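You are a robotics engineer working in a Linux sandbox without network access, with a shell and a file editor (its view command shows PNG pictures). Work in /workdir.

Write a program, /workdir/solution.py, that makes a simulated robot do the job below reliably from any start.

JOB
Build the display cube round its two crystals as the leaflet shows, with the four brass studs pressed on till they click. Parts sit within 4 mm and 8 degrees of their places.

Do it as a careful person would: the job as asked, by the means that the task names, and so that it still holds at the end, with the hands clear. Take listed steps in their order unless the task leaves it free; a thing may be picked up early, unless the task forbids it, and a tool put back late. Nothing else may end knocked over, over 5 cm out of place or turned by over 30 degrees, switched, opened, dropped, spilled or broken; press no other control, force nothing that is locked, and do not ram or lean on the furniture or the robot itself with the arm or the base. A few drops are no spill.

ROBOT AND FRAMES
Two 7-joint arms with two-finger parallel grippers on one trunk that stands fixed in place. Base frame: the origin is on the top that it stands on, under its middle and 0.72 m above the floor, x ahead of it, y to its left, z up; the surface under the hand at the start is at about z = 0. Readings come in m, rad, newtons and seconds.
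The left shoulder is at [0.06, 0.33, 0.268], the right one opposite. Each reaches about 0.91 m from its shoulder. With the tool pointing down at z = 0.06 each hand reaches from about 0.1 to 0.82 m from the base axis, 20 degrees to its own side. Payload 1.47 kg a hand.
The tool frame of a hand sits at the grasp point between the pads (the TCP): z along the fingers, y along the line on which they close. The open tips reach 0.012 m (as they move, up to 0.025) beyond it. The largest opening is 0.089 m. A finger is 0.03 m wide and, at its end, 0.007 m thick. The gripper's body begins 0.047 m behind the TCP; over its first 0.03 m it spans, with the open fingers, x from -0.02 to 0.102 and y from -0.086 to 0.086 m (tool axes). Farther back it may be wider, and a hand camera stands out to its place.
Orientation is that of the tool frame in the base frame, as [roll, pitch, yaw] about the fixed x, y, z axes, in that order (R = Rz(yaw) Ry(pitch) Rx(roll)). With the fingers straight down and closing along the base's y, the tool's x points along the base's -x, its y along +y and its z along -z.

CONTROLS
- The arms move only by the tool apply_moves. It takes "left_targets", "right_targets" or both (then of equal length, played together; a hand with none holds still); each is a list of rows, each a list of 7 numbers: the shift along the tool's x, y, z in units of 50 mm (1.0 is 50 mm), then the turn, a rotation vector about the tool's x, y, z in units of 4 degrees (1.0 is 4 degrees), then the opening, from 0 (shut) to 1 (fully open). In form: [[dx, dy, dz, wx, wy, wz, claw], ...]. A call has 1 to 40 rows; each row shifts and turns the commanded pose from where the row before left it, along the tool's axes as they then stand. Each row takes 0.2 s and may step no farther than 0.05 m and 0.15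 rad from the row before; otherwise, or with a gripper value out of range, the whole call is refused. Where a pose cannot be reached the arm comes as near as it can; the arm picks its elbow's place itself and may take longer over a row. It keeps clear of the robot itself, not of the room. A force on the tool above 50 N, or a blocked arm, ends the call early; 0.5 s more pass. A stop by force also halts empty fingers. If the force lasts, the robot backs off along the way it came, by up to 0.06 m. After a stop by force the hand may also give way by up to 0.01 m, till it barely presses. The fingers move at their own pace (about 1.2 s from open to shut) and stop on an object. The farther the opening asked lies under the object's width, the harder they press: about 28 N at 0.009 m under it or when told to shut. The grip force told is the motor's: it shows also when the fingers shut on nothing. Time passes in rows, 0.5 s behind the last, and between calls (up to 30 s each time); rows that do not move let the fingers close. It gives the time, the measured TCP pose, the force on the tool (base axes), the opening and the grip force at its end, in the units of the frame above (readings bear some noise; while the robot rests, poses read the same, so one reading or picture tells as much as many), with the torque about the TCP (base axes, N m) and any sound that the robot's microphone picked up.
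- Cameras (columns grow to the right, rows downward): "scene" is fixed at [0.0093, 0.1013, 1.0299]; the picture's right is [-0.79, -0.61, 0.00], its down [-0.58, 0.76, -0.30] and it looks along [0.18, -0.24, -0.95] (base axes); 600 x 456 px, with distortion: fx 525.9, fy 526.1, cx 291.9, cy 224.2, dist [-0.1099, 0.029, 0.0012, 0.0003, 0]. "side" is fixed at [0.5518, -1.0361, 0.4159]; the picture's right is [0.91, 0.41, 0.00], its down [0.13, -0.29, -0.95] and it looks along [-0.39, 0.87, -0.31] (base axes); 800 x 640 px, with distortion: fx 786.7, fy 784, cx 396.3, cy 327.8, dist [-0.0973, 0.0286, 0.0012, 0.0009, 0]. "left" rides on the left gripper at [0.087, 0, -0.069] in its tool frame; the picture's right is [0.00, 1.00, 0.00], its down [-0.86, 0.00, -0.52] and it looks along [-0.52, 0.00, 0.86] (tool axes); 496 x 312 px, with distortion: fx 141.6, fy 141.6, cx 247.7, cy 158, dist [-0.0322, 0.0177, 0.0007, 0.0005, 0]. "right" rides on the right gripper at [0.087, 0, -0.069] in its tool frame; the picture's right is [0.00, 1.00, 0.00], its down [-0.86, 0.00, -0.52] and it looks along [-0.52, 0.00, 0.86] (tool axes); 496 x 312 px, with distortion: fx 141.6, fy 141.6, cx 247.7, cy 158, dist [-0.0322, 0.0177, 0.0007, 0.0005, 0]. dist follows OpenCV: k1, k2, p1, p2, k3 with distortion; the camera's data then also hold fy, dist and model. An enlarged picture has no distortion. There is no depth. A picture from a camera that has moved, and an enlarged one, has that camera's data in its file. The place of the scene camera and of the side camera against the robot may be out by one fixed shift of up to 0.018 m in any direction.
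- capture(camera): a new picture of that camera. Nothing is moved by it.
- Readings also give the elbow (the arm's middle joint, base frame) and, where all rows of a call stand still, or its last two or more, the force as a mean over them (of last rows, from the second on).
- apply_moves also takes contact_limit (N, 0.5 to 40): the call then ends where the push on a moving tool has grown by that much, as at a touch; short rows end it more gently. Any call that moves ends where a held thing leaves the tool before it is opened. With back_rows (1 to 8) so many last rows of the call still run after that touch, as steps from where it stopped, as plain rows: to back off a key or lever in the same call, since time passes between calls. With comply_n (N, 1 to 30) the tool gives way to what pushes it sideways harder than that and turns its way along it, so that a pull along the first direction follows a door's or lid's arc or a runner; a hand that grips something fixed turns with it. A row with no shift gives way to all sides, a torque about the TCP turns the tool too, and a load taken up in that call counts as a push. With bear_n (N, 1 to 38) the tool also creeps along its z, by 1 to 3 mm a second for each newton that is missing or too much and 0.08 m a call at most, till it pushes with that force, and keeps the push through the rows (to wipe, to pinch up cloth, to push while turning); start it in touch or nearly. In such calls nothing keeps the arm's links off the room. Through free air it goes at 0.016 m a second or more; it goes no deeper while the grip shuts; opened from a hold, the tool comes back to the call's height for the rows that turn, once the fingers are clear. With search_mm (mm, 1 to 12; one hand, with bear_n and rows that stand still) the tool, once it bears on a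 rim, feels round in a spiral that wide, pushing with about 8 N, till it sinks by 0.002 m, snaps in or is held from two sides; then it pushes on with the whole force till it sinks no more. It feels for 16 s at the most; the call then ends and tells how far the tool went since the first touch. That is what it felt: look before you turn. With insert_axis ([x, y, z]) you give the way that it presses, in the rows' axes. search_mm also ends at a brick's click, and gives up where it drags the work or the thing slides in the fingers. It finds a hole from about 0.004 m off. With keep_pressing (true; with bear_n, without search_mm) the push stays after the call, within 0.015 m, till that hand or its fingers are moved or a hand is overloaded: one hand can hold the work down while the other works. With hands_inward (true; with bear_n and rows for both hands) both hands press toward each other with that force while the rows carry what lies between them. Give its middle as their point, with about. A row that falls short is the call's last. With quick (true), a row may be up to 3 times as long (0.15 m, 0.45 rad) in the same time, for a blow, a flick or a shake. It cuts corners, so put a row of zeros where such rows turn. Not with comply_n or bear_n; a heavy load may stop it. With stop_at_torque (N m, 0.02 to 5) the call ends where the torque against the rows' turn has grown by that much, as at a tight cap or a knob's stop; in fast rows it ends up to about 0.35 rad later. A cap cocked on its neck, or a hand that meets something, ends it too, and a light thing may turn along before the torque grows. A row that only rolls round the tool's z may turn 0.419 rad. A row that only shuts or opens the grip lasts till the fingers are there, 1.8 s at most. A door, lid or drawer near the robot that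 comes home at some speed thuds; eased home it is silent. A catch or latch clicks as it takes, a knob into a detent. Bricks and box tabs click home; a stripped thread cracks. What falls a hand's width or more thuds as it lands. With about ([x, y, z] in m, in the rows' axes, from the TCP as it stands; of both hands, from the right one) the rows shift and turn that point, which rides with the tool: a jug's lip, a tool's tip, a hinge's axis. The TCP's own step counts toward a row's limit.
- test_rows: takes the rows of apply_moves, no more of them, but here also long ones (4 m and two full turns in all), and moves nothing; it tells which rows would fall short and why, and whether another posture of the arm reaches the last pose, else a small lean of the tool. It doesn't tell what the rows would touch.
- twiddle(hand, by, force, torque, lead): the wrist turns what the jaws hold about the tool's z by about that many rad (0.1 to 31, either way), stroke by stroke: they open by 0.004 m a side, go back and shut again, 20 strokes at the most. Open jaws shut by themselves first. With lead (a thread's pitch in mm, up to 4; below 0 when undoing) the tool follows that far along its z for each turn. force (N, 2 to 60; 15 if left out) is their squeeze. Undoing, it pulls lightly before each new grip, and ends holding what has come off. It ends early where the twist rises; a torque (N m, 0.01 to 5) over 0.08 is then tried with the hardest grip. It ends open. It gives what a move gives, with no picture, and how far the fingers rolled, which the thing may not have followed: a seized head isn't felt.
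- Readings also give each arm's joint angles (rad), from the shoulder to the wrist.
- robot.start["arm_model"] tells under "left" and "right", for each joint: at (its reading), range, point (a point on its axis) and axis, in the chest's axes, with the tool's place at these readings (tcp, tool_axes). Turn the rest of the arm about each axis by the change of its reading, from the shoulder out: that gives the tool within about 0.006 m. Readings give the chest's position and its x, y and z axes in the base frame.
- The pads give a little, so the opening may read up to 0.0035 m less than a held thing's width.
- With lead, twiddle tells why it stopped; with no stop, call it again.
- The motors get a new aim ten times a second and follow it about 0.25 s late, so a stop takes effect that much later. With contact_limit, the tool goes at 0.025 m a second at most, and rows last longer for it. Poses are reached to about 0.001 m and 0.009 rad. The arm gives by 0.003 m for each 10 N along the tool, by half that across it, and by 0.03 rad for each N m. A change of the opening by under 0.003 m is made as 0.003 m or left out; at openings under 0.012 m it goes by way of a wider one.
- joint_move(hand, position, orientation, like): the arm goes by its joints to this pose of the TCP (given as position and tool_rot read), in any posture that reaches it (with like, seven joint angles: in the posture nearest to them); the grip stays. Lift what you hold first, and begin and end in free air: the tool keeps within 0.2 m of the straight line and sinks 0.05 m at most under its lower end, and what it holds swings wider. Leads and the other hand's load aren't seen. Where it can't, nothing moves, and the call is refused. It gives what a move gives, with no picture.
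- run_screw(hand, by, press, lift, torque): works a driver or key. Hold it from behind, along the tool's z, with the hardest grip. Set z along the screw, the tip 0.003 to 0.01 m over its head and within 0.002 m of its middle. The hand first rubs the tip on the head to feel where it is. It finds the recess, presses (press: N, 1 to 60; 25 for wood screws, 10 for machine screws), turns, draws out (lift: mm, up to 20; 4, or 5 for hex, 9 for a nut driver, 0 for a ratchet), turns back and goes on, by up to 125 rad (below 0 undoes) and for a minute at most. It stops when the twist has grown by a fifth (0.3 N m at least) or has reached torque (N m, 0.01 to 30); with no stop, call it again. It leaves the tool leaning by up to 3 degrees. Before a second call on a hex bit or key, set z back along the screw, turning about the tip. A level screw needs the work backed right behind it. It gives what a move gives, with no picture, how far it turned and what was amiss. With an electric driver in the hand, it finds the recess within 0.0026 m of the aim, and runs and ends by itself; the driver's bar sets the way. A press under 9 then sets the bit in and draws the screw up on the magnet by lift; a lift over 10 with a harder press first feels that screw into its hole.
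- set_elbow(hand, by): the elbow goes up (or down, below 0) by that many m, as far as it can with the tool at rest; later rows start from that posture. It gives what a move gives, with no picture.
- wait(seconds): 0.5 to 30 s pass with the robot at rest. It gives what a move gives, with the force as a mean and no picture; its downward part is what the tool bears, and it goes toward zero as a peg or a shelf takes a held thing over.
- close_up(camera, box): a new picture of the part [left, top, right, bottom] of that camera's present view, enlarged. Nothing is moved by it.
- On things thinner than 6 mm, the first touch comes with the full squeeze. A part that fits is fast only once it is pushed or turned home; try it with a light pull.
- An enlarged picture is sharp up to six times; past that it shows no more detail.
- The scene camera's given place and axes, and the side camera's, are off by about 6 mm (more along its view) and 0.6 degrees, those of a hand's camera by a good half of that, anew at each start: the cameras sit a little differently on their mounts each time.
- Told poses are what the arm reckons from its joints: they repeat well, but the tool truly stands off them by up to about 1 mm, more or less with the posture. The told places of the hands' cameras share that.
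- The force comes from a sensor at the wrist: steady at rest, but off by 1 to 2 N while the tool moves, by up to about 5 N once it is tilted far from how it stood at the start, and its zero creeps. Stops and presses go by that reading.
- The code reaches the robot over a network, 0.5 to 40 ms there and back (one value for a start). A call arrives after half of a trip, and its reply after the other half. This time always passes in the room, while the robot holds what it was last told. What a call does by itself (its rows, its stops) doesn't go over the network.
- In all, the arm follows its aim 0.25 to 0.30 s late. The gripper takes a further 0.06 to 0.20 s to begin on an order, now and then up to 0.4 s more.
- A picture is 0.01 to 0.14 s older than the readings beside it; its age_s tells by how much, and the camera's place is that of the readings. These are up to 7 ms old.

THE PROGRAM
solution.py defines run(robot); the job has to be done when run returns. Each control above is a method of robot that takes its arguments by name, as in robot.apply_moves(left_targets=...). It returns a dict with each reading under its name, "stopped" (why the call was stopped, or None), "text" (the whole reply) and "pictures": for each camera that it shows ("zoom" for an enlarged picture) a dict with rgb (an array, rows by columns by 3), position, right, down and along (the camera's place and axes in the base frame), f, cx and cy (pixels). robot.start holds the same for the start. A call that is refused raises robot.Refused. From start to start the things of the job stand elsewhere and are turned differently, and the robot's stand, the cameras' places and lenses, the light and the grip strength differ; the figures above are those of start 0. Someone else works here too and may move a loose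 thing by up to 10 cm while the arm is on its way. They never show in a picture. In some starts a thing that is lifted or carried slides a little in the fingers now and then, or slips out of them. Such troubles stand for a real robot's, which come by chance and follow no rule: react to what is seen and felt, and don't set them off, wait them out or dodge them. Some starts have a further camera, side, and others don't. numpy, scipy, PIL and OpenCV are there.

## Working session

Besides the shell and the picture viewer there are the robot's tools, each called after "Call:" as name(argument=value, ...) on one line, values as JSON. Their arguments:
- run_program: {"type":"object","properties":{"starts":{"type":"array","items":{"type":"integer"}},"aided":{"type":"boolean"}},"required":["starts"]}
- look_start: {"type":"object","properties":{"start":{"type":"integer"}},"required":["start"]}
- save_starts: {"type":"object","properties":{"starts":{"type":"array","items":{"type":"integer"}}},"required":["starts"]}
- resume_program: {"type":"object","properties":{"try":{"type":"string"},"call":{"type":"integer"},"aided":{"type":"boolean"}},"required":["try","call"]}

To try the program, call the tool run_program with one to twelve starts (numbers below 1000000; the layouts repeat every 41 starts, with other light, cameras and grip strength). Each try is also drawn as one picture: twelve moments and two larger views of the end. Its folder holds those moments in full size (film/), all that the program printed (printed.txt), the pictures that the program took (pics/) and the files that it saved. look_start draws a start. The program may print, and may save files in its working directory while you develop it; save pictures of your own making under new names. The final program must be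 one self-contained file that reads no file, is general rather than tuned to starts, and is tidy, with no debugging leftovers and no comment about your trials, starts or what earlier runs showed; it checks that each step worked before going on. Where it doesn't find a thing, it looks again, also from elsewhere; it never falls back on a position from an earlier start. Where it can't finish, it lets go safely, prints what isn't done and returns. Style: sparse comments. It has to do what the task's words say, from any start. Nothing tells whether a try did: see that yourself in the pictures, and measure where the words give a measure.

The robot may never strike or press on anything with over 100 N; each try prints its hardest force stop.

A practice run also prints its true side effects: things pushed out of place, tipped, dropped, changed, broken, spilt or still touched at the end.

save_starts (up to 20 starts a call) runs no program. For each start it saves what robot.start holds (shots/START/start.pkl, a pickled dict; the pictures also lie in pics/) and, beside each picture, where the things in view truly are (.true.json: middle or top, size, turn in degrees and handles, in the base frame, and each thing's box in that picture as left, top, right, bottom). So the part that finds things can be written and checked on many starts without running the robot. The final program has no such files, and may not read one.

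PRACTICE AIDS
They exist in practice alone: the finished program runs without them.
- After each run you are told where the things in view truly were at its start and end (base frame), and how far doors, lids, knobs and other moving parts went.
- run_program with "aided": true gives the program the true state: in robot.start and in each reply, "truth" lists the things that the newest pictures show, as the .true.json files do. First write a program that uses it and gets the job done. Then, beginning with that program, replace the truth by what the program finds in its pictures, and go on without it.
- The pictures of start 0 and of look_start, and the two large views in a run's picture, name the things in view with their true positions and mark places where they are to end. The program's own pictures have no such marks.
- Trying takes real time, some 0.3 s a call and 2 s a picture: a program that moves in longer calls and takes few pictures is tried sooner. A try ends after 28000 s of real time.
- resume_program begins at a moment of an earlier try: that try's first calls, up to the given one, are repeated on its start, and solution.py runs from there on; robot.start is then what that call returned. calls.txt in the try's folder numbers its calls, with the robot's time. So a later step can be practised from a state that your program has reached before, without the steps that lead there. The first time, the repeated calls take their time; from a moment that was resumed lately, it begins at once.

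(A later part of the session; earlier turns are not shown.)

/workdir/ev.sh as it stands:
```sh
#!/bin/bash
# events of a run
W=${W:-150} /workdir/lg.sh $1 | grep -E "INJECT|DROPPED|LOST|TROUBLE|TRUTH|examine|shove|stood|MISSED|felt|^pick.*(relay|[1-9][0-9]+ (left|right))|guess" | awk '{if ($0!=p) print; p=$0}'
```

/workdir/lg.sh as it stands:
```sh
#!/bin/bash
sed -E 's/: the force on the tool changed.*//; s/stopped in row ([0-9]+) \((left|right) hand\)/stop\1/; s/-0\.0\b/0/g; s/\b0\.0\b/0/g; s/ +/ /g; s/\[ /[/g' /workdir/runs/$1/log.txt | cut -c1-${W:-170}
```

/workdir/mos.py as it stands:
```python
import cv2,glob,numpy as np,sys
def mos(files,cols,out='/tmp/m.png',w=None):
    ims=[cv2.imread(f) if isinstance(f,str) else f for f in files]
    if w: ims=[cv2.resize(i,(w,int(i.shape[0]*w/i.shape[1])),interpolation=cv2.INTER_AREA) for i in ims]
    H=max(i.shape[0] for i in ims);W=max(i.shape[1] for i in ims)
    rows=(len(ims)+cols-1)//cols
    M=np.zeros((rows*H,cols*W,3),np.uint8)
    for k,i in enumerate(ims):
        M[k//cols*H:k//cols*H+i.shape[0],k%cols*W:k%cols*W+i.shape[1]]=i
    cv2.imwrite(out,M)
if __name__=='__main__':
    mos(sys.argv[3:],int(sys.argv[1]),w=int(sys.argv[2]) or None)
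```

Call:
run_program(starts=[123,124,125,126,127,128,129,130,131,132,133,135])

```text
start 123: the program ran to its end; ended at 928 s after 641 calls; force stops 0; side effects: none; picture: runs/032_start123/film.png
truly, at the start (base frame, m): cube plinth middle [0.277, -0.088, 0.02], turned -176.0 degrees; tall crystal middle [0.207, -0.242, 0.035], turned -75.0 degrees; squat crystal middle [0.434, 0.014, 0.022], turned 76.0 degrees; mirror pane middle [0.33, 0.161, 0.066], turned -83.0 degrees; side pane middle [0.176, 0.183, 0.065], turned -83.0 degrees; side pane middle [0.186, 0.104, 0.065], turned -83.0 degrees; chrome clip middle [0.073, -0.163, 0.015], turned 109.0 degrees; chrome clip middle [0.148, -0.245, 0.015], turned -45.0 degrees; chrome clip middle [0.249, -0.514, 0.015], turned 155.0 degrees; chrome clip middle [0.207, -0.306, 0.015], turned -58.0 degrees; top pane middle [0.384, -0.351, 0.014], turned 89.0 degrees; brass stud middle [0.279, -0.436, 0.008], turned 59.0 degrees; brass stud middle [0.355, -0.199, 0.008], turned -135.0 degrees; brass stud middle [0.155, -0.317, 0.008], turned -16.0 degrees; brass stud middle [0.164, -0.358, 0.008], turned -150.0 degrees; display cube leaflet middle [0.587, -0.097, 0.133], turned -89.0 degrees
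truly, at the end (base frame, m): cube plinth middle [0.277, -0.088, 0.02], turned -176.0 degrees; tall crystal middle [0.307, -0.078, 0.053], turned -71.0 degrees; squat crystal middle [0.244, -0.082, 0.04], turned 80.0 degrees; mirror pane middle [0.281, -0.144, 0.074], turned -176.0 degrees; side pane middle [0.199, -0.094, 0.073], turned 4.0 degrees; side pane middle [0.354, -0.083, 0.073], turned -176.0 degrees; chrome clip middle [0.196, -0.063, 0.133], turned -176.0 degrees; chrome clip middle [0.202, -0.126, 0.133], turned -176.0 degrees; chrome clip middle [0.352, -0.051, 0.133], turned 4.0 degrees; chrome clip middle [0.357, -0.115, 0.133], turned -176.0 degrees; top pane middle [0.277, -0.09, 0.148], turned -176.0 degrees; brass stud middle [0.357, -0.115, 0.147], turned 125.0 degrees; brass stud middle [0.352, -0.051, 0.147], turned -132.0 degrees; brass stud middle [0.196, -0.063, 0.147], turned -42.0 degrees; brass stud middle [0.202, -0.126, 0.147], turned 154.0 degrees
the cube is built

start 124: the program ran to its end; ended at 803 s after 584 calls; force stops 0; side effects: none; picture: runs/032_start124/film.png
truly, at the start (base frame, m): cube plinth middle [0.211, 0.047, 0.02], turned 6.0 degrees; tall crystal middle [0.354, -0.08, 0.035], turned -35.0 degrees; squat crystal middle [0.137, 0.206, 0.022], turned 0.0 degrees; mirror pane middle [0.385, 0.391, 0.066], turned -85.0 degrees; side pane middle [0.232, 0.418, 0.065], turned -85.0 degrees; side pane middle [0.238, 0.339, 0.065], turned -85.0 degrees; chrome clip middle [0.304, 0.239, 0.015], turned 113.0 degrees; chrome clip middle [0.438, 0.033, 0.015], turned -45.0 degrees; chrome clip middle [0.214, -0.216, 0.015], turned 163.0 degrees; chrome clip middle [0.114, -0.167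, 0.015], turned -81.0 degrees; top pane middle [0.431, -0.267, 0.014], turned 108.0 degrees; brass stud middle [0.378, 0.185, 0.008], turned 163.0 degrees; brass stud middle [0.219, -0.062, 0.008], turned 34.0 degrees; brass stud middle [0.356, 0.043, 0.008], turned -12.0 degrees; brass stud middle [0.072, 0.018, 0.008], turned -73.0 degrees; display cube leaflet middle [0.596, 0.1, 0.133], turned -90.0 degrees
truly, at the end (base frame, m): cube plinth middle [0.211, 0.047, 0.02], turned 6.0 degrees; tall crystal middle [0.18, 0.036, 0.053], turned 151.0 degrees; squat crystal middle [0.243, 0.042, 0.04], turned 36.0 degrees; mirror pane middle [0.204, 0.103, 0.074], turned -174.0 degrees; side pane middle [0.288, 0.055, 0.073], turned -174.0 degrees; side pane middle [0.133, 0.039, 0.073], turned -174.0 degrees; chrome clip middle [0.13, 0.071, 0.133], turned -174.0 degrees; chrome clip middle [0.285, 0.088, 0.133], turned 6.0 degrees; chrome clip middle [0.136, 0.007, 0.133], turned 6.0 degrees; chrome clip middle [0.291, 0.024, 0.133], turned 6.0 degrees; top pane middle [0.209, 0.048, 0.148], turned -174.0 degrees; brass stud middle [0.291, 0.024, 0.147], turned 139.0 degrees; brass stud middle [0.13, 0.071, 0.147], turned 11.0 degrees; brass stud middle [0.136, 0.007, 0.147], turned -36.0 degrees; brass stud middle [0.285, 0.088, 0.147], turned -46.0 degrees; short branch middle [0.232, -0.668, 0.037], turned 90.0 degrees
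the cube is built

start 125: the program ran to its end; ended at 874 s after 625 calls; force stops 0; side effects: none; picture: runs/032_start125/film.png
truly, at the start (base frame, m): cube plinth middle [0.314, -0.094, 0.02], turned -89.0 degrees; tall crystal middle [0.444, 0.029, 0.035], turned 174.0 degrees; squat crystal middle [0.428, -0.203, 0.022], turned 88.0 degrees; mirror pane middle [0.419, 0.167, 0.066], turned -94.0 degrees; side pane middle [0.272, 0.219, 0.065], turned -94.0 degrees; side pane middle [0.266, 0.139, 0.065], turned -94.0 degrees; chrome clip middle [0.289, -0.228, 0.015], turned -150.0 degrees; chrome clip middle [0.286, -0.313, 0.015], turned -169.0 degrees; chrome clip middle [0.173, -0.099, 0.015], turned -174.0 degrees; chrome clip middle [0.267, -0.431, 0.015], turned -39.0 degrees; top pane middle [0.419, -0.372, 0.014], turned 88.0 degrees; brass stud middle [0.102, -0.06, 0.008], turned -44.0 degrees; brass stud middle [0.022, -0.217, 0.008], turned 159.0 degrees; brass stud middle [0.066, -0.12, 0.008], turned -167.0 degrees; brass stud middle [0.223, -0.249, 0.008], turned -24.0 degrees; display cube leaflet middle [0.596, -0.1, 0.133], turned -90.0 degrees
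truly, at the end (base frame, m): cube plinth middle [0.314, -0.094, 0.02], turned -89.0 degrees; tall crystal middle [0.306, -0.062, 0.053], turned 115.0 degrees; squat crystal middle [0.307, -0.124, 0.04], turned 29.0 degrees; mirror pane middle [0.371, -0.092, 0.074], turned -89.0 degrees; side pane middle [0.316, -0.172, 0.073], turned -88.0 degrees; side pane middle [0.313, -0.016, 0.073], turned -88.0 degrees; chrome clip middle [0.345, -0.015, 0.133], turned -88.0 degrees; chrome clip middle [0.284, -0.173, 0.133], turned -89.0 degrees; chrome clip middle [0.281, -0.016, 0.133], turned -89.0 degrees; chrome clip middle [0.348, -0.171, 0.133], turned 91.0 degrees; top pane middle [0.314, -0.094, 0.148], turned 91.0 degrees; brass stud middle [0.281, -0.016, 0.147], turned -74.0 degrees; brass stud middle [0.348, -0.171, 0.147], turned 175.0 degrees; brass stud middle [0.345, -0.015, 0.147], turned -61.0 degrees; brass stud middle [0.284, -0.173, 0.147], turned 158.0 degrees
the cube is built

start 126: the program ran to its end; ended at 875 s after 595 calls; force stops 0; side effects: none; picture: runs/032_start126/film.png
truly, at the start (base frame, m): cube plinth middle [0.341, 0.236, 0.02], turned -92.0 degrees; tall crystal middle [0.454, 0.252, 0.035], turned -127.0 degrees; squat crystal middle [0.46, 0.403, 0.022], turned -169.0 degrees; mirror pane middle [0.355, 0.513, 0.066], turned -76.0 degrees; side pane middle [0.2, 0.517, 0.065], turned -76.0 degrees; side pane middle [0.219, 0.439, 0.065], turned -76.0 degrees; chrome clip middle [0.22, 0.236, 0.015], turned -114.0 degrees; chrome clip middle [0.387, -0.212, 0.015], turned -85.0 degrees; chrome clip middle [0.242, 0.024, 0.015], turned 18.0 degrees; chrome clip middle [0.245, -0.108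, 0.015], turned 27.0 degrees; top pane middle [0.375, 0.012, 0.014], turned 76.0 degrees; brass stud middle [0.195, 0.317, 0.008], turned -159.0 degrees; brass stud middle [0.217, -0.041, 0.008], turned 168.0 degrees; brass stud middle [0.236, 0.072, 0.008], turned -24.0 degrees; brass stud middle [0.05, 0.059, 0.008], turned 111.0 degrees; pane holder middle [0.258, 0.49, 0.014], turned -76.0 degrees
truly, at the end (base frame, m): cube plinth middle [0.341, 0.236, 0.02], turned -92.0 degrees; tall crystal middle [0.333, 0.268, 0.053], turned 140.0 degrees; squat crystal middle [0.331, 0.206, 0.04], turned 70.0 degrees; mirror pane middle [0.397, 0.234, 0.074], turned -92.0 degrees; side pane middle [0.338, 0.158, 0.073], turned -92.0 degrees; side pane middle [0.343, 0.315, 0.073], turned -92.0 degrees; chrome clip middle [0.306, 0.158, 0.133], turned -92.0 degrees; chrome clip middle [0.371, 0.156, 0.133], turned -92.0 degrees; chrome clip middle [0.311, 0.317, 0.133], turned -92.0 degrees; chrome clip middle [0.375, 0.314, 0.133], turned 88.0 degrees; top pane middle [0.341, 0.236, 0.148], turned 88.0 degrees; brass stud middle [0.306, 0.158, 0.147], turned -44.0 degrees; brass stud middle [0.375, 0.314, 0.147], turned -133.0 degrees; brass stud middle [0.311, 0.317, 0.147], turned 65.0 degrees; brass stud middle [0.371, 0.156, 0.147], turned 128.0 degrees; short branch middle [0.232, -0.652, 0.037], turned -90.0 degrees
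the cube is built

start 127: the program ran to its end; ended at 1226 s after 898 calls; force stops 0; side effects: none; picture: runs/032_start127/film.png
truly, at the start (base frame, m): cube plinth middle [0.266, 0.317, 0.02], turned -80.0 degrees; tall crystal middle [0.436, 0.268, 0.035], turned -169.0 degrees; squat crystal middle [0.426, 0.438, 0.022], turned 134.0 degrees; mirror pane middle [0.337, 0.575, 0.066], turned -84.0 degrees; side pane middle [0.184, 0.599, 0.065], turned -84.0 degrees; side pane middle [0.192, 0.519, 0.065], turned -84.0 degrees; chrome clip middle [0.146, 0.259, 0.015], turned 180.0 degrees; chrome clip middle [0.105, 0.075, 0.015], turned -62.0 degrees; chrome clip middle [0.364, 0.16, 0.015], turned -157.0 degrees; chrome clip middle [0.22, 0.062, 0.015], turned -44.0 degrees; top pane middle [0.365, 0.018, 0.014], turned 0.0 degrees; brass stud middle [0.437, 0.321, 0.008], turned 0.0 degrees; brass stud middle [0.23, -0.084, 0.008], turned -96.0 degrees; brass stud middle [0.258, 0.124, 0.008], turned 61.0 degrees; brass stud middle [0.105, 0.204, 0.008], turned -76.0 degrees; display cube leaflet middle [0.582, 0.303, 0.133], turned -90.0 degrees
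truly, at the end (base frame, m): cube plinth middle [0.266, 0.317, 0.02], turned -80.0 degrees; tall crystal middle [0.253, 0.347, 0.053], turned -96.0 degrees; squat crystal middle [0.264, 0.284, 0.04], turned -172.0 degrees; mirror pane middle [0.321, 0.327, 0.074], turned 100.0 degrees; side pane middle [0.28, 0.24, 0.073], turned -80.0 degrees; side pane middle [0.253, 0.394, 0.073], turned -80.0 degrees; chrome clip middle [0.222, 0.389, 0.133], turned -80.0 degrees; chrome clip middle [0.312, 0.246, 0.133], turned -81.0 degrees; chrome clip middle [0.285, 0.4, 0.133], turned -81.0 degrees; chrome clip middle [0.248, 0.235, 0.133], turned 100.0 degrees; top pane middle [0.266, 0.318, 0.148], turned 100.0 degrees; brass stud middle [0.222, 0.389, 0.147], turned 153.0 degrees; brass stud middle [0.248, 0.235, 0.147], turned -40.0 degrees; brass stud middle [0.285, 0.4, 0.147], turned 98.0 degrees; brass stud middle [0.312, 0.246, 0.147], turned -97.0 degrees; short branch middle [0.232, -0.552, 0.037], turned -90.0 degrees
the cube is built

start 128: the program ran to its end; ended at 929 s after 662 calls; force stops 0; side effects: none; picture: runs/032_start128/film.png
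truly, at the start (base frame, m): cube plinth middle [0.312, 0.212, 0.02], turned -90.0 degrees; tall crystal middle [0.089, 0.151, 0.035], turned -127.0 degrees; squat crystal middle [0.437, 0.278, 0.022], turned -115.0 degrees; mirror pane middle [0.381, 0.443, 0.066], turned -103.0 degrees; side pane middle [0.244, 0.516, 0.065], turned -103.0 degrees; side pane middle [0.226, 0.438, 0.065], turned -103.0 degrees; chrome clip middle [0.304, 0.067, 0.015], turned -101.0 degrees; chrome clip middle [0.424, 0.222, 0.015], turned -7.0 degrees; chrome clip middle [0.256, 0.072, 0.015], turned -38.0 degrees; chrome clip middle [0.089, -0.178, 0.015], turned -126.0 degrees; top pane middle [0.364, -0.082, 0.014], turned 107.0 degrees; brass stud middle [0.138, -0.109, 0.008], turned 41.0 degrees; brass stud middle [0.176, 0.125, 0.008], turned 27.0 degrees; brass stud middle [0.205, 0.035, 0.008], turned 30.0 degrees; brass stud middle [0.371, 0.085, 0.008], turned 97.0 degrees; display cube leaflet middle [0.584, 0.176, 0.133], turned -91.0 degrees
truly, at the end (base frame, m): cube plinth middle [0.312, 0.212, 0.02], turned -90.0 degrees; tall crystal middle [0.304, 0.242, 0.053], turned -98.0 degrees; squat crystal middle [0.303, 0.181, 0.04], turned -84.0 degrees; mirror pane middle [0.368, 0.212, 0.074], turned -90.0 degrees; side pane middle [0.312, 0.134, 0.073], turned -90.0 degrees; side pane middle [0.312, 0.29, 0.073], turned -90.0 degrees; chrome clip middle [0.28, 0.134, 0.133], turned -90.0 degrees; chrome clip middle [0.343, 0.29, 0.133], turned 90.0 degrees; chrome clip middle [0.279, 0.29, 0.133], turned 90.0 degrees; chrome clip middle [0.344, 0.134, 0.133], turned 90.0 degrees; top pane middle [0.311, 0.211, 0.148], turned 90.0 degrees; brass stud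 middle [0.343, 0.29, 0.147], turned 103.0 degrees; brass stud middle [0.28, 0.134, 0.147], turned 60.0 degrees; brass stud middle [0.279, 0.29, 0.147], turned 60.0 degrees; brass stud middle [0.344, 0.134, 0.147], turned 159.0 degrees; short branch middle [0.232, -0.652, 0.037], turned -90.0 degrees
the cube is built

start 129: the program ran to its end; ended at 825 s after 595 calls; force stops 0; side effects: none; picture: runs/032_start129/film.png
truly, at the start (base frame, m): cube plinth middle [0.312, -0.1, 0.02], turned -90.0 degrees; tall crystal middle [0.185, -0.181, 0.035], turned 78.0 degrees; squat crystal middle [0.294, -0.28, 0.022], turned -89.0 degrees; mirror pane middle [0.395, 0.213, 0.066], turned -77.0 degrees; side pane middle [0.239, 0.217, 0.065], turned -77.0 degrees; side pane middle [0.258, 0.139, 0.065], turned -77.0 degrees; chrome clip middle [0.449, -0.056, 0.015], turned -122.0 degrees; chrome clip middle [0.429, -0.356, 0.015], turned -74.0 degrees; chrome clip middle [0.329, -0.36, 0.015], turned 62.0 degrees; chrome clip middle [0.156, -0.472, 0.015], turned 29.0 degrees; top pane middle [0.313, -0.533, 0.014], turned 0.0 degrees; brass stud middle [0.096, -0.035, 0.008], turned 110.0 degrees; brass stud middle [0.062, -0.151, 0.008], turned -110.0 degrees; brass stud middle [0.103, -0.107, 0.008], turned 31.0 degrees; brass stud middle [0.184, -0.325, 0.008], turned 36.0 degrees; display cube leaflet middle [0.586, -0.018, 0.133], turned -92.0 degrees
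truly, at the end (base frame, m): cube plinth middle [0.312, -0.1, 0.02], turned -90.0 degrees; tall crystal middle [0.303, -0.069, 0.053], turned -13.0 degrees; squat crystal middle [0.304, -0.132, 0.04], turned -88.0 degrees; mirror pane middle [0.368, -0.099, 0.074], turned -90.0 degrees; side pane middle [0.312, -0.178, 0.073], turned -90.0 degrees; side pane middle [0.312, -0.022, 0.073], turned -90.0 degrees; chrome clip middle [0.28, -0.178, 0.133], turned -90.0 degrees; chrome clip middle [0.345, -0.021, 0.133], turned -90.0 degrees; chrome clip middle [0.281, -0.021, 0.133], turned 90.0 degrees; chrome clip middle [0.344, -0.178, 0.133], turned 90.0 degrees; top pane middle [0.312, -0.099, 0.148], turned 90.0 degrees; brass stud middle [0.344, -0.178, 0.147], turned 110.0 degrees; brass stud middle [0.345, -0.021, 0.147], turned -52.0 degrees; brass stud middle [0.281, -0.021, 0.147], turned 62.0 degrees; brass stud middle [0.28, -0.178, 0.147], turned 7.0 degrees
the cube is built

start 130: the program ran to its end; ended at 847 s after 625 calls; force stops 0; side effects: none; picture: runs/032_start130/film.png
truly, at the start (base frame, m): cube plinth middle [0.312, 0.1, 0.02], turned -90.0 degrees; tall crystal middle [0.147, 0.071, 0.035], turned -155.0 degrees; squat crystal middle [0.423, 0.169, 0.022], turned 66.0 degrees; mirror pane middle [0.376, 0.339, 0.066], turned -112.0 degrees; side pane middle [0.251, 0.431, 0.065], turned -112.0 degrees; side pane middle [0.222, 0.357, 0.065], turned -112.0 degrees; chrome clip middle [0.177, -0.148, 0.015], turned 85.0 degrees; chrome clip middle [0.441, 0.068, 0.015], turned -131.0 degrees; chrome clip middle [0.184, -0.081, 0.015], turned 68.0 degrees; chrome clip middle [0.281, -0.245, 0.015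], turned -179.0 degrees; top pane middle [0.414, -0.159, 0.014], turned -91.0 degrees; brass stud middle [0.311, -0.037, 0.008], turned -76.0 degrees; brass stud middle [0.11, -0.03, 0.008], turned 8.0 degrees; brass stud middle [0.16, -0.271, 0.008], turned 144.0 degrees; brass stud middle [0.254, -0.198, 0.008], turned 40.0 degrees; display cube leaflet middle [0.596, 0.1, 0.133], turned -90.0 degrees
truly, at the end (base frame, m): cube plinth middle [0.312, 0.1, 0.02], turned -90.0 degrees; tall crystal middle [0.304, 0.13, 0.053], turned 115.0 degrees; squat crystal middle [0.304, 0.07, 0.04], turned 156.0 degrees; mirror pane middle [0.368, 0.1, 0.074], turned -90.0 degrees; side pane middle [0.312, 0.022, 0.073], turned 90.0 degrees; side pane middle [0.312, 0.178, 0.073], turned -90.0 degrees; chrome clip middle [0.343, 0.022, 0.133], turned 90.0 degrees; chrome clip middle [0.28, 0.178, 0.133], turned -90.0 degrees; chrome clip middle [0.344, 0.178, 0.133], turned 90.0 degrees; chrome clip middle [0.279, 0.022, 0.133], turned -90.0 degrees; top pane middle [0.312, 0.1, 0.148], turned -90.0 degrees; brass stud middle [0.344, 0.178, 0.147], turned -46.0 degrees; brass stud middle [0.343, 0.022, 0.147], turned 36.0 degrees; brass stud middle [0.279, 0.022, 0.147], turned 178.0 degrees; brass stud middle [0.28, 0.178, 0.147], turned 70.0 degrees; short branch middle [0.232, -0.668, 0.037], turned 90.0 degrees
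the cube is built

start 131: the program ran to its end; ended at 902 s after 660 calls; force stops 0; side effects: none; picture: runs/032_start131/film.png
truly, at the start (base frame, m): cube plinth middle [0.284, -0.089, 0.02], turned 178.0 degrees; tall crystal middle [0.443, -0.042, 0.035], turned -73.0 degrees; squat crystal middle [0.168, 0.076, 0.022], turned -18.0 degrees; mirror pane middle [0.446, 0.113, 0.066], turned -90.0 degrees; side pane middle [0.297, 0.154, 0.065], turned -90.0 degrees; side pane middle [0.296, 0.074, 0.065], turned -90.0 degrees; chrome clip middle [0.395, -0.192, 0.015], turned -146.0 degrees; chrome clip middle [0.113, -0.13, 0.015], turned 93.0 degrees; chrome clip middle [0.212, -0.231, 0.015], turned -127.0 degrees; chrome clip middle [0.26, -0.197, 0.015], turned 116.0 degrees; top pane middle [0.386, -0.365, 0.014], turned -89.0 degrees; brass stud middle [0.113, -0.448, 0.008], turned -137.0 degrees; brass stud middle [0.209, -0.318, 0.008], turned 87.0 degrees; brass stud middle [0.195, -0.52, 0.008], turned 65.0 degrees; brass stud middle [0.295, -0.349, 0.008], turned -139.0 degrees; display cube leaflet middle [0.596, -0.1, 0.133], turned -90.0 degrees
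truly, at the end (base frame, m): cube plinth middle [0.284, -0.089, 0.02], turned 178.0 degrees; tall crystal middle [0.314, -0.081, 0.053], turned -106.0 degrees; squat crystal middle [0.252, -0.079, 0.04], turned 11.0 degrees; mirror pane middle [0.282, -0.145, 0.074], turned 178.0 degrees; side pane middle [0.206, -0.086, 0.073], turned -2.0 degrees; side pane middle [0.362, -0.092, 0.073], turned 178.0 degrees; chrome clip middle [0.363, -0.06, 0.133], turned 179.0 degrees; chrome clip middle [0.361, -0.123, 0.133], turned 178.0 degrees; chrome clip middle [0.204, -0.118, 0.133], turned 178.0 degrees; chrome clip middle [0.207, -0.054, 0.133], turned 178.0 degrees; top pane middle [0.284, -0.088, 0.148], turned -2.0 degrees; brass stud middle [0.207, -0.054, 0.147], turned 12.0 degrees; brass stud middle [0.204, -0.118, 0.147], turned 147.0 degrees; brass stud middle [0.361, -0.123, 0.147], turned -178.0 degrees; brass stud middle [0.363, -0.06, 0.147], turned 171.0 degrees
the cube is built

start 132: the program ran to its end; ended at 734 s after 521 calls; force stops 0; side effects: none; picture: runs/032_start132/film.png
truly, at the start (base frame, m): cube plinth middle [0.238, 0.017, 0.02], turned -95.0 degrees; tall crystal middle [0.308, -0.18, 0.035], turned -137.0 degrees; squat crystal middle [0.44, -0.045, 0.022], turned -58.0 degrees; mirror pane middle [0.364, 0.263, 0.066], turned -102.0 degrees; side pane middle [0.225, 0.332, 0.065], turned -102.0 degrees; side pane middle [0.209, 0.254, 0.065], turned -102.0 degrees; chrome clip middle [0.355, -0.063, 0.015], turned 43.0 degrees; chrome clip middle [0.432, -0.218, 0.015], turned -113.0 degrees; chrome clip middle [0.189, -0.116, 0.015], turned 51.0 degrees; chrome clip middle [0.345, -0.106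, 0.015], turned 134.0 degrees; top pane middle [0.312, -0.339, 0.014], turned -68.0 degrees; brass stud middle [0.428, -0.113, 0.008], turned -49.0 degrees; brass stud middle [0.199, -0.376, 0.008], turned -76.0 degrees; brass stud middle [0.353, 0.025, 0.008], turned -156.0 degrees; brass stud middle [0.452, 0.014, 0.008], turned 49.0 degrees; display cube leaflet middle [0.587, -0.013, 0.133], turned -89.0 degrees
truly, at the end (base frame, m): cube plinth middle [0.238, 0.017, 0.02], turned -95.0 degrees; tall crystal middle [0.232, 0.049, 0.053], turned -171.0 degrees; squat crystal middle [0.227, -0.013, 0.04], turned -4.0 degrees; mirror pane middle [0.294, 0.013, 0.074], turned -95.0 degrees; side pane middle [0.231, -0.06, 0.073], turned -95.0 degrees; side pane middle [0.245, 0.095, 0.073], turned -95.0 degrees; chrome clip middle [0.213, 0.098, 0.133], turned 85.0 degrees; chrome clip middle [0.2, -0.058, 0.133], turned -95.0 degrees; chrome clip middle [0.263, -0.063, 0.133], turned 85.0 degrees; chrome clip middle [0.277, 0.092, 0.133], turned 85.0 degrees; top pane middle [0.237, 0.018, 0.148], turned -95.0 degrees; brass stud middle [0.2, -0.058, 0.147], turned -85.0 degrees; brass stud middle [0.263, -0.063, 0.147], turned -112.0 degrees; brass stud middle [0.213, 0.098, 0.147], turned 168.0 degrees; brass stud middle [0.277, 0.092, 0.147], turned 44.0 degrees; short branch middle [0.232, -0.768, 0.037], turned 90.0 degrees
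the cube is built

start 133: the program ran to its end; ended at 902 s after 639 calls; force stops 0; side effects: none; picture: runs/032_start133/film.png
truly, at the start (base frame, m): cube plinth middle [0.273, 0.014, 0.02], turned 77.0 degrees; tall crystal middle [0.446, -0.041, 0.035], turned 29.0 degrees; squat crystal middle [0.426, 0.083, 0.022], turned -151.0 degrees; mirror pane middle [0.409, 0.249, 0.066], turned -102.0 degrees; side pane middle [0.27, 0.319, 0.065], turned -102.0 degrees; side pane middle [0.254, 0.241, 0.065], turned -102.0 degrees; chrome clip middle [0.148, 0.119, 0.015], turned 37.0 degrees; chrome clip middle [0.15, -0.078, 0.015], turned 29.0 degrees; chrome clip middle [0.169, -0.416, 0.015], turned 108.0 degrees; chrome clip middle [0.418, -0.138, 0.015], turned -31.0 degrees; top pane middle [0.32, -0.229, 0.014], turned -89.0 degrees; brass stud middle [0.068, -0.035, 0.008], turned -122.0 degrees; brass stud middle [0.154, -0.127, 0.008], turned -126.0 degrees; brass stud middle [0.106, -0.227, 0.008], turned -112.0 degrees; brass stud middle [0.397, -0.356, 0.008], turned -64.0 degrees; pane holder middle [0.311, 0.27, 0.014], turned -102.0 degrees
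truly, at the end (base frame, m): cube plinth middle [0.273, 0.014, 0.02], turned 77.0 degrees; tall crystal middle [0.273, -0.019, 0.053], turned -74.0 degrees; squat crystal middle [0.288, 0.043, 0.04], turned 136.0 degrees; mirror pane middle [0.219, 0.026, 0.074], turned -103.0 degrees; side pane middle [0.29, 0.09, 0.073], turned 77.0 degrees; side pane middle [0.256, -0.063, 0.073], turned -103.0 degrees; chrome clip middle [0.225, -0.056, 0.133], turned -103.0 degrees; chrome clip middle [0.321, 0.083, 0.133], turned 77.0 degrees; chrome clip middle [0.259, 0.098, 0.133], turned 77.0 degrees; chrome clip middle [0.287, -0.07, 0.133], turned 76.0 degrees; top pane middle [0.273, 0.015, 0.148], turned -102.0 degrees; brass stud middle [0.259, 0.098, 0.147], turned 148.0 degrees; brass stud middle [0.225, -0.056, 0.147], turned -110.0 degrees; brass stud middle [0.321, 0.083, 0.147], turned -65.0 degrees; brass stud middle [0.287, -0.07, 0.147], turned -18.0 degrees; short branch middle [0.232, -0.768, 0.037], turned 90.0 degrees
the cube is built

start 135: the program ran to its end; ended at 893 s after 631 calls; force stops 0; side effects: none; picture: runs/032_start135/film.png
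truly, at the start (base frame, m): cube plinth middle [0.285, 0.01, 0.02], turned 91.0 degrees; tall crystal middle [0.212, -0.357, 0.035], turned 63.0 degrees; squat crystal middle [0.16, -0.051, 0.022], turned 53.0 degrees; mirror pane middle [0.355, 0.331, 0.066], turned -90.0 degrees; side pane middle [0.205, 0.37, 0.065], turned -90.0 degrees; side pane middle [0.206, 0.29, 0.065], turned -90.0 degrees; chrome clip middle [0.386, 0.016, 0.015], turned 158.0 degrees; chrome clip middle [0.102, -0.244, 0.015], turned 82.0 degrees; chrome clip middle [0.066, -0.107, 0.015], turned 173.0 degrees; chrome clip middle [0.118, 0.096, 0.015], turned -51.0 degrees; top pane middle [0.288, -0.212, 0.014], turned -169.0 degrees; brass stud middle [0.13, 0.042, 0.008], turned 93.0 degrees; brass stud middle [0.194, 0.18, 0.008], turned -90.0 degrees; brass stud middle [0.173, 0.106, 0.008], turned -127.0 degrees; brass stud middle [0.403, -0.025, 0.008], turned -1.0 degrees; display cube leaflet middle [0.529, -0.011, 0.133], turned -88.0 degrees
truly, at the end (base frame, m): cube plinth middle [0.286, 0.01, 0.02], turned 91.0 degrees; tall crystal middle [0.293, -0.021, 0.053], turned 4.0 degrees; squat crystal middle [0.293, 0.04, 0.04], turned 115.0 degrees; mirror pane middle [0.23, 0.009, 0.074], turned -89.0 degrees; side pane middle [0.284, 0.088, 0.073], turned -89.0 degrees; side pane middle [0.288, -0.068, 0.073], turned -89.0 degrees; chrome clip middle [0.252, 0.087, 0.133], turned -89.0 degrees; chrome clip middle [0.316, 0.089, 0.133], turned 91.0 degrees; chrome clip middle [0.256, -0.068, 0.133], turned -89.0 degrees; chrome clip middle [0.319, -0.067, 0.133], turned -89.0 degrees; top pane middle [0.286, 0.011, 0.148], turned -89.0 degrees; brass stud middle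 [0.256, -0.068, 0.147], turned 94.0 degrees; brass stud middle [0.252, 0.087, 0.147], turned -86.0 degrees; brass stud middle [0.319, -0.067, 0.147], turned -156.0 degrees; brass stud middle [0.316, 0.089, 0.147], turned 1.0 degrees; short branch middle [0.182, -0.718, 0.037], turned 90.0 degrees
the cube is built
```

```bash
cd /workdir; for d in runs/032_*; do echo "== $d"; ./ev.sh $(basename $d) | grep -v -E "relay|TRUTH"; done 2>&1 | cut -c1-150 | head -90; ls runs | head -20; ls runs/001*/pics | head -30; ls pics
```

```text
== runs/032_start123
== runs/032_start124
 felt [0.02 0.0198] 0.1 
== runs/032_start125
 felt [0.0252 0.0251] 0.1 
 DROPPED stud [195.1 -101.6 166.5 | -180.0 11.5 55.6] stopped (left hand): the held thing left the tool; the commanded pose is now the measured one
LOST the stud is not where it was
 examine stud [(0, 0), (49, 0), (90, 0), (118, 0), (180, 0)] [188.7 -110.3 0 | 0 0 0] 
 guess 0.49 90 [155.1 -107.1 0 | 0 0 -123.7] 
 examine stud [(0, 0.19), (49, 0.35), (90, 0.63), (118, 0.33), (180, 0.11)] [156.8 -104.2 0 | 0 0 56.2] 
 stood [0 -0.6 0 | -0.1 0.1 0.1] [-0.2 -0.1 0.6] stop17
LOST the stud is not where it was
 examine stud [(0, 0.71), (49, 0.26), (90, 0.23), (118, 0.25), (180, 0.24)] [381.8 -288.7 0 | 0 0 0] 
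== runs/032_start126
 felt [0.02 0.0199] 0.1 
 felt [0.0272 0.029 ] -1.5 
== runs/032_start127
 felt [0.0212 0.0234] -1.1 
 MISSED -0.059207023440519355 0.0012
 MISSED 0.16959372991395594 0
 felt [0.0272 0.0263] 0.5 
 MISSED 0.13483214521608022 -0.0012
 felt [0.0268 0.0251] 0.8 
 MISSED -0.23772935150817473 0.0012
 felt [0.0202 0.0201] 0.1 
 MISSED -0.11928758066100958 0.0012
 MISSED 0.036526726193126996 0.0012
 MISSED -0.03474725520856282 0
 MISSED -0.052454359978475015 0.0012
 MISSED 0.04454935410539549 0
 MISSED -0.05588972355741734 0.0012
 felt [0.0219 0.0219] 0 
 MISSED 0.03254313035327309 0
 MISSED -0.07514281060879033 0.0012
 felt [0.0218 0.0218] 0 
 MISSED 0.010286720595845513 0
 MISSED 0.019891193896294037 0
 MISSED -0.020984545320351027 0
LOST the stud is not where it was
 examine stud [(0, 0), (49, 0.01), (90, 0), (118, 0), (180, 0)] [254.3 -89.7 0 | 0 0 165.8] 
 guess 0.52 0 [280.5 -85.8 0 | 0 0 0] 
 examine stud [(0, 0.65), (49, 0.22), (90, 0.19), (118, 0.22), (180, 0.24)] [281.8 -90.4 0 | 0 0 0] 
== runs/032_start128
LOST the stud is not where it was
 examine stud [(0, 0), (49, 0), (90, 0), (118, 0), (180, 0)] [168.9 106.8 0 | 0 0 -150.0] 
 guess 0.66 0 [258.6 76.3 0 | 0 0 0] 
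 examine stud [(0, 0.78), (49, 0.25), (90, 0.31), (118, 0.22), (180, 0.25)] [257.8 77.2 0 | 0 0 0] 
== runs/032_start129
 felt [0.02 0.0199] 0.1 
== runs/032_start130
 MISSED 0.09958090199811298 -0.0012
 felt [0.0384 0.0386] -0.1 
 MISSED 0.11721093146589966 -0.0012
LOST the top pane is not where it was
== runs/032_start131
LOST the stud is not where it was
 examine stud [(0, 0), (49, 0), (90, 0), (118, 0), (180, 0)] [303.2 -338.5 0 | 0 0 -30.0] 
 guess 0.42 0 [257.7 -307.4 0 | 0 0 0] 
 examine stud [(0, 0.74), (49, 0.25), (90, 0.25), (118, 0.22), (180, 0.25)] [261.9 -304.8 0 | 0 0 0] 
== runs/032_start132
 felt [0.0221 0.0217] 0.3 
== runs/032_start133
 felt [0.0223 0.0221] 0.2 
== runs/032_start135
003_start10
004_start10
005_start0
006_start0
007_start0
008_start0
009_start0
010_start22
011_start13
011_start2
011_start22
011_start8
012_start13
012_start2
012_start22
012_start8
013_start22
014_start22
015_start0
015_start3ls: cannot access 'runs/001*/pics': No such file or directory
```

```bash
cd /workdir && W=170 ./lg.sh 032_start127 | grep -n "" | sed -n '/pick mirror/,/pick clip/p' | grep -v " bear" | cut -c1-130 | head -150; W=170 ./lg.sh 032_start130 | grep -B4 -A14 "LOST the top" | cut -c1-150; ls runs/003_start10/pics runs/004_start10/pics | head -30
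```

```text
72:pick mirror 0 left 0 0.005 0.016 [] 187.3
73: sight mirror [336.1 574.8 10.0 | 0 0 5.0] off [0 0 0 | 0 0 -0.2] 0.84 0.91 
74: gap 0.0053 [0.9 -0.2 0. ] [0.2 0 0 | -0.1 0.1 -0.3] None
75: grip [0 0 0 | 0 0 0] 0 
76: lifted 0.0048 [0. -0.1 -1. ] None
77:REFUSED it found no way there; nothing moved [-1.403 0.072 1.115 2.04 0.274 1.421 0.984] [-1.4509 0.3103 1.6503 1.99 0.1066 1.5
78:SWING OFF None [-1.4509 0.3103 1.6503 1.99 0.1066 1.5476 0.3495] [-1.189 -0.007 1.253 1.976 0.342 1.614 0.106]
79:REFUSED it found no way there; nothing moved [-1.189 -0.007 1.253 1.976 0.342 1.614 0.106] [-1.4673 0.6754 1.8164 2.2272 -0.217
80:SWING OFF None [-1.4673 0.6754 1.8164 2.2272 -0.217 1.7285 -0.1825] [-1.047 -0.257 1.131 2.22 0.281 1.758 -0.906]
81: measure plinth [-1.8 -1.3 0 | 0 0 0.1] 0.81 
82: load 0 0.42 0.0048 
83: at [-1.1 1.6 148.3 | -0.2 0 0] [0.3 -0.1 -1.1] 0.0048
84: at [-0.5 12.5 21.2 | 0.1 0 0] [0.1 0.2 0.2] 0.0048
85: at [0.6 -12.3 23.4 | -0.1 0 0] [0.1 -0.3 0.1] 0.0048
86: felt [0.0212 0.0234] -1.1 
87: foot [0.1 0.6 0 | 0 0 0] 0.75 
88: measure plinth [0.2 0.8 0 | 0 0 0] 0.81 
90: at [-0.2 -0.1 17.8 | 0.1 0 0.1] [0.5 -0.7 2.4] 0.0053
91: MISSED -0.059207023440519355 0.0012
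92: load 0 0.86 0.0048 
93: foot [0 0.5 0 | 0 0 0] 0.74 
94: measure plinth [-0.2 -0.1 0 | 0 0 0] 0.85 
96: at [0 -2.0 26.2 | -0.3 -0.1 0.2] [0.8 -0.4 2.5] 0.0048
97: MISSED 0.16959372991395594 0
98: load 6.8 0.66 0.0048 
99: at [1.5 -1.7 54.7 | -0.1 -0.3 0.2] [0.2 -0.1 -1.3] 0.0048
100: at [0.6 11.4 27.2 | 0.1 -0.3 0.1] [0.1 -0.4 0.3] 0.0048
101: at [0.1 -13.5 26.3 | -0.3 0.1 0.1] [0.1 -0.5 0.2] 0.0048
102: felt [0.0272 0.0263] 0.5 
103: foot [0.3 -0.6 0 | 0 0 0] 0.9 
104: measure plinth [0 0 0 | 0 0 0] 0.8 
109: at [0.1 0.6 22.9 | -0.1 -0.2 -0.1] [0.8 -0.5 3. ] 0.0053
110: MISSED 0.13483214521608022 -0.0012
111: load 4.0 0.74 0.0048 
112: at [0 0.2 51.7 | 0 -0.3 -0.6] [0.1 -0.3 -1.2] 0.0048
113: at [0 11.3 26.8 | 0.1 -0.3 -0.6] [0.1 0. 0.2] 0.0048
114: at [-0.5 -13.1 25.1 | -0.3 0.2 0.3] [0.2 -0.1 0. ] 0.0048
115: felt [0.0268 0.0251] 0.8 
116: foot [0.1 0.2 0 | 0 0 0] 0.82 
117: measure plinth [-0.1 -0.2 0 | 0 0 0] 0.88 
119: at [0 0.6 16.7 | 0.3 -0.2 0.1] [0.9 -0.7 2.3] 0.0053
120: MISSED -0.23772935150817473 0.0012
121: load -0.5 0.79 0.0048 
122: at [1.4 0 45.2 | -0.3 -0.4 -0.6] [0.1 -0.1 -1.1] 0.0048
123: at [1.0 12.0 20.2 | -0.2 -0.4 -0.6] [0.1 -0.1 -0.2] 0.0048
124: at [-0.5 -12.9 20.1 | -0.2 0.3 0.4] [0. -0.2 0. ] 0.0048
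125: felt [0.0202 0.0201] 0.1 
126: foot [-0.1 0.2 0 | 0 0 0] 0.86 
127: measure plinth [0.1 0.1 0 | 0 0 0] 0.85 
129: at [-0.1 0.1 17.4 | -0.2 -0.1 -0.1] [0.7 0.1 2.5] 0.0053
130: MISSED -0.11928758066100958 0.0012
131: load 0 0.83 0.0048 
132: foot [-0.2 0.1 0 | 0 0 0] 0.86 
133: measure plinth [0 0.1 0 | 0 0 0] 0.83 
140: at [-0.7 0.6 17.3 | 0 0.1 0.1] [-0.5 -0.4 2.4] 0.0053
141: MISSED 0.036526726193126996 0.0012
142: load 0 0.84 0.0048 
143: foot [0.3 0.1 0 | 0 0 0] 0.82 
144: measure plinth [0 -0.1 0 | 0 0 0] 0.84 
168: at [-0.2 0.1 0 | 0 -0.1 0.3] [-0.3 -1.5 2.3] 0.0053
169: measure mirror [0.3 55.6 18.2 | 0.2 -0.1 -90.3] 0.97 
170: measure plinth [-0.5 0.3 0 | 0 0 -0.1] 0.48 
171: inspect [0 -0.4 0 | 0 0.1 -0.2] 0.56 [0 0 0.9 | 0.5 -0.2 0] 0.63
172:pick side pane 0 left -0.25 0.005 0.016 [] 402.9
173: sight side pane [190.5 520.0 10.0 | 0 -0.2 -84.8] off [1.4 0 0 | 0 -0.2 0] 0.83 0.95 
174: gap 0.0048 [-0.3 -1.4 -0.3] [0.2 -0.2 -0.1 | -0.3 0.2 0] None
175: grip [-1.5 0 0 | 0 0 0] 0.59 
176: lifted 0.0048 [0.2 -0.6 -1.4] None
177: measure plinth [2.3 -3.1 0 | 0 0 0] 0.74 
178: load 0 0.81 0.0048 
179: foot [0.4 0.6 0 | 0 0 0] 0.92 
180: measure plinth [-0.7 -0.1 0 | 0 0 0] 0.69 
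184: at [0.3 -0.2 19.2 | 0 0.1 0.1] [0.4 -0.8 2.4] 0.0053
185: MISSED -0.03474725520856282 0
186: load 0 0.83 0.0048 
187: foot [0.4 -0.1 0 | 0 0 0] 0.97 
188: measure plinth [0.1 0 0 | 0 0 0] 0.64 
193: at [0.4 -0.1 19.2 | 0 -0.2 0.2] [0.5 -0.6 2.9] 0.0053
194: MISSED -0.052454359978475015 0.0012
195: load 0 0.83 0.0048 
196: foot [-0.2 0 0 | 0 0 0] 0.83 
197: measure plinth [-0.1 -0.1 0 | 0 0 0] 0.64 
199: at [0.2 1.0 19.2 | 0.1 -0.1 -0.1] [-0.6 -0.4 2.8] 0.0053
200: MISSED 0.04454935410539549 0
201: load 0 0.83 0.0048 
202: foot [-0.3 -0.2 0 | 0 0 0] 0.97 
203: measure plinth [-0.1 0 0 | 0 0 0] 0.68 
205: at [0.3 -0.4 19.2 | -0.2 0 0] [0.2 0. 2.2] 0.0053
206: MISSED -0.05588972355741734 0.0012
207: load 0 0.83 0.0048 
208: at [-0.1 -0.5 48.2 | -0.1 0 -0.1] [-0.1 -0.2 -1.1] 0.0048
209: at [0 -11.0 21.9 | -0.2 0 -0.1] [-0.6 -0.5 0. ] 0.0048
210: at [-0.3 11.9 21.9 | -0.1 0 -0.1] [-0.5 -0.3 0.3] 0.0048
211: felt [0.0219 0.0219] 0 
212: foot [0.2 -0.1 0 | 0 0 0] 0.92 
213: measure plinth [0.2 -0.1 0 | 0 0 0] 0.68 
219: at [0 0.1 16.4 | 0.1 0 0] [0.3 -0.3 0.5] 0.0053
220: MISSED 0.03254313035327309 0
221: load 0 0.98 0.0048 
222: foot [0 0.4 0 | 0 0 0] 0.97 
223: measure plinth [0.2 0.4 0 | 0 0 0] 0.7 
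229: at [0.2 0.2 18.6 | -0.4 -0.1 0.3] [0.3 0.2 2.7] 0.0053
230: MISSED -0.07514281060879033 0.0012
231: load 0 0.98 0.0048 
232: foot [-0.1 -0.1 0 | 0 0 0] 0.83 
233: measure plinth [-0.3 -0.3 0 | 0 0 0] 0.63 
255: at [0.2 0.2 0.2 | -0.2 0.2 0.1] [-1.1 -0.1 3. ] 0.0053
256: measure side pane [-78.3 0.3 18.0 | 0 0.3 0] 0.83 
257: measure plinth [0 -0.2 0 | 0 0 0] 0.85 
258: inspect [0.1 -0.8 0 | 0 0.1 0] 0.59 [0 -0.7 1.7 | -0.1 -0.2 0] 0.65
259:pick side pane 0 left -0.25 0.005 0.016 [] 559.9
260: sight side pane [183.2 599.9 10.0 | 0 -0.3 -84.8] off [1.2 0 0 | 0 -0.3 0] 0.83 0.96 
261: gap 0.0048 [-0.3 -0.4 -0.3] [-0.2 0 0.4 | -0.1 0.2 -0.2] None
262: grip [-1.2 0 0 | 0 0 0] 0.58 
263: lifted 0.0048 [-0.3 0.1 -1.2] None
264: measure plinth [1.0 4.1 0 | 0 0 0] 0.73 
265: load -0.2 0.34 0.0048 
266: at [-2.3 -5.0 145.3 | -0.2 0 -0.3] [-0.3 0.1 -1.1] 0.0048
267: at [0.1 -11.2 21.8 | -0.3 0.1 -0.3] [-0.4 0.2 0.2] 0.0048
268: at [-0.3 12.5 21.8 | 0.5 -0.1 0.3] [-0.4 0. -0.1] 0.0048
269: felt [0.0218 0.0218] 0 
270: foot [-0.2 -0.1 0 | 0 0 0] 0.86 
271: measure plinth [-0.8 0.5 0 | 0 0 0] 0.89 
275: at [-0.5 -1.0 17.0 | -0.1 0 0] [-0.2 0.7 0.3] 0.0053
276: MISSED 0.010286720595845513 0
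277: load 0 0.88 0.0048 
278: foot [0 -0.2 0 | 0 0 0] 0.81 
279: measure plinth [-0.3 0.2 0 | 0 0 0] 0.86 
281: at [-0.1 -0.8 19.8 | 0 0.1 -0.2] [-0.7 0.3 2. ] 0.0053
282: MISSED 0.019891193896294037 0
283: load 0 0.94 0.0048 
284: foot [0.3 0.5 0 | 0 0 0] 0.89 
285: measure plinth [0.1 -0.2 0 | 0 0 0] 0.9 
287: at [-0.4 -0.8 18.5 | 0 0 -0.1] [-0.3 0.1 1.4] 0.0053
288: MISSED -0.020984545320351027 0
289: load 0 0.82 0.0048 
290: foot [0 -0.4 0 | 0 0 0] 0.89 
291: measure plinth [-0.2 -0.1 0 | 0 0 0] 0.85 
310: at [0.4 -0.9 0.2 | -0.2 -0.2 0.2] [-0.9 0. 2.1] 0.0053
311: measure side pane [78.4 -0.9 18.0 | -0.2 -0.2 0.1] 0.83 
312: measure plinth [0.1 -1.2 0 | 0 0 0] 0.91 
313: inspect [-0.1 -1.1 0 | 0 0.1 -0.2] 0.66 [-0.1 -1.5 1.1 | -0.5 0 -0.3] 0.74
314:pick clip 0 left 0.8 0.0132 0.007 [] 678.1
 measure clip [77.7 -32.1 118.0 | -0.1 0.3 180.0] 0.85 
pick top pane 0 left 0 0.022 0.016 [] 537.0
 sight top pane [414.2 -156.7 0 | 0 0 88.6] off [1.5 0 0 | 0 0 -0.2] 0.76 0.95 
 gap 0 [-0.4 -0.4 -0.1] [0.2 0.3 0.4 | -0.1 0 -0.1] None
LOST the top pane is not where it was
 TRUTH top pane []
outlook right [275.3 -424.1 380.9 | -164.7 -0.1 -0.7] 4 3 558.2
 seen top pane 0.2 [357.4 -158.4 0 | 0 0 82.7]
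pick top pane 0 left 0 0.022 0.016 [] 558.2
 sight top pane [356.2 -159.6 0 | 0 0 82.6] off [-1.3 1.1 0 | 0 0 -0.2] 0.7 0.69 
 gap 0.0221 [-0.4 -0.5 -0.2] [0 0.3 0.2 | 0 -0.2 -0.2] None
 grip [-0.1 0.4 0 | 0 0 0] 0.42 
 lifted 0.0221 [-0.2 -0.6 -1.9] None
 measure plinth [-0.2 -0.2 0 | 0 0 0] 0.57 
 load 0 0.9 0.0221 
 load 0 0.89 0.0221 
 measure clip [-78.3 -32.2 118.0 | 0 -0.2 179.5] 0.68 
 measure clip [-78.5 31.5 118.0 | 0.2 -0.4 179.3] 0.65 
 measure clip [78.4 31.9 118.0 | -0.1 0.1 -179.9] 0.72 
runs/003_start10/pics:
000_left.json
000_left.png
000_right.json
000_right.png
000_scene.json
000_scene.png
000_side.json
000_side.png

runs/004_start10/pics:
000_left.json
000_left.png
000_right.json
000_right.png
000_scene.json
000_scene.png
000_side.json
000_side.png
001_zoom.json
001_zoom.png
002_zoom.json
002_zoom.png
003_zoom.json
003_zoom.png
004_zoom.json
004_zoom.png
005_zoom.json
005_zoom.png
```

```bash
cd /workdir && W=170 ./lg.sh 032_start127 | grep -n "" | sed -n '180,258p' | grep -E "bear|at \[|MISSED" | cut -c1-130; python mos.py 3 430 runs/004_start10/pics/00[1-5]_zoom.png
```

```text
181: bear [-0.2 0. 19.3] [1.3 -1.4 3.2]
182: bear [-0.2 0. 19.3] [1.4 -1.4 3.3]
183: bear [-0.1 -0.5 19.2] [0.4 -0.4 3.3]
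184: at [0.3 -0.2 19.2 | 0 0.1 0.1] [0.4 -0.8 2.4] 0.0053
185: MISSED -0.03474725520856282 0
189: bear [-0.6 0.1 19.7] [1.2 -0.6 2.3]
190: bear [-0.3 -0. 19.4] [0.9 -0.5 3.1]
191: bear [-0.3 -0. 19.3] [1. -0.5 3. ]
192: bear [-0.1 -0.1 19.2] [0.6 -0.4 3.8]
193: at [0.4 -0.1 19.2 | 0 -0.2 0.2] [0.5 -0.6 2.9] 0.0053
194: MISSED -0.052454359978475015 0.0012
198: bear [-0.3 -0.1 19.2] [-0.5 -0.3 3.6]
199: at [0.2 1.0 19.2 | 0.1 -0.1 -0.1] [-0.6 -0.4 2.8] 0.0053
200: MISSED 0.04454935410539549 0
204: bear [-0. -0.3 19.2] [0.3 0.4 3.2]
205: at [0.3 -0.4 19.2 | -0.2 0 0] [0.2 0. 2.2] 0.0053
206: MISSED -0.05588972355741734 0.0012
208: at [-0.1 -0.5 48.2 | -0.1 0 -0.1] [-0.1 -0.2 -1.1] 0.0048
209: at [0 -11.0 21.9 | -0.2 0 -0.1] [-0.6 -0.5 0. ] 0.0048
210: at [-0.3 11.9 21.9 | -0.1 0 -0.1] [-0.5 -0.3 0.3] 0.0048
214: bear [-0.4 0.2 18.1] [1. -1.1 2.5]
215: bear [-0.6 -0.2 17.8] [2. 0.4 2.5]
216: bear [-0.5 -0.2 17.2] [1. 0.2 2. ]
217: bear [-0. -0.1 16.6] [0.5 -0.1 1.9]
218: bear [-0. -0.1 16.4] [0.4 -0.2 1.5]
219: at [0 0.1 16.4 | 0.1 0 0] [0.3 -0.3 0.5] 0.0053
220: MISSED 0.03254313035327309 0
224: bear [-0.4 -0.3 19.8] [0.8 2.5 2.8]
225: bear [-0. 0.6 19.1] [0.3 1.7 2.8]
226: bear [0.3 0.8 18.8] [0.8 1. 3.1]
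227: bear [0.4 1.2 18.7] [1.3 -0.1 3.7]
228: bear [0.7 1.1 18.6] [0.5 0.3 3.7]
229: at [0.2 0.2 18.6 | -0.4 -0.1 0.3] [0.3 0.2 2.7] 0.0053
230: MISSED -0.07514281060879033 0.0012
234: bear [-0.5 -0.6 19.3] [1.1 -2.1 2.1]
235: bear [-0.3 -0.7 18.6] [0.4 -1.6 2.5]
236: bear [-0.4 -1.1 17.6] [0.1 -1. 0.3]
237: bear [-0.2 -1.1 16.4] [0.3 -0.8 0.5]
238: bear [-0.4 -1.4 15.4] [0.2 -0.1 0.6]
239: bear [-0.5 -1.4 14.8] [0.1 -0.2 1.3]
240: bear [-0.4 -1.7 13.8] [0.1 -0.1 1.2]
241: bear [-0.5 -1.6 12.9] [0.3 0. 1.2]
242: bear [-0.5 -1.3 11.3] [0.4 -0.6 1. ]
243: bear [-0.3 -1.3 10.7] [0.1 -0.2 1.3]
244: bear [-0.3 -1.2 9.4] [0.2 -0.2 1.3]
245: bear [-0.5 -1.2 8.1] [0.5 -0.8 1. ]
246: bear [-0.5 -1.3 7.2] [0.3 -0.4 1.3]
247: bear [-0.5 -1.4 6.1] [0.2 -0.4 1.2]
248: bear [-0.4 -1.2 4.9] [0.6 -1. 1.2]
249: bear [-0.4 -1.2 3.9] [0.4 -0.6 1.2]
250: bear [-0.5 -1.4 3. ] [0.2 -0.3 1.2]
251: bear [-0.2 -1.6 2. ] [0.3 -0.2 1.1]
252: bear [-0.4 -1.4 1.3] [0.2 -0.1 1.3]
253: bear [-0.3 -1.6 0.4] [0.2 -0.1 1.2]
254: bear [-0.4 -1.6 0.2] [-0.8 -0.1 3.9]
255: at [0.2 0.2 0.2 | -0.2 0.2 0.1] [-1.1 -0.1 3. ] 0.0053
```

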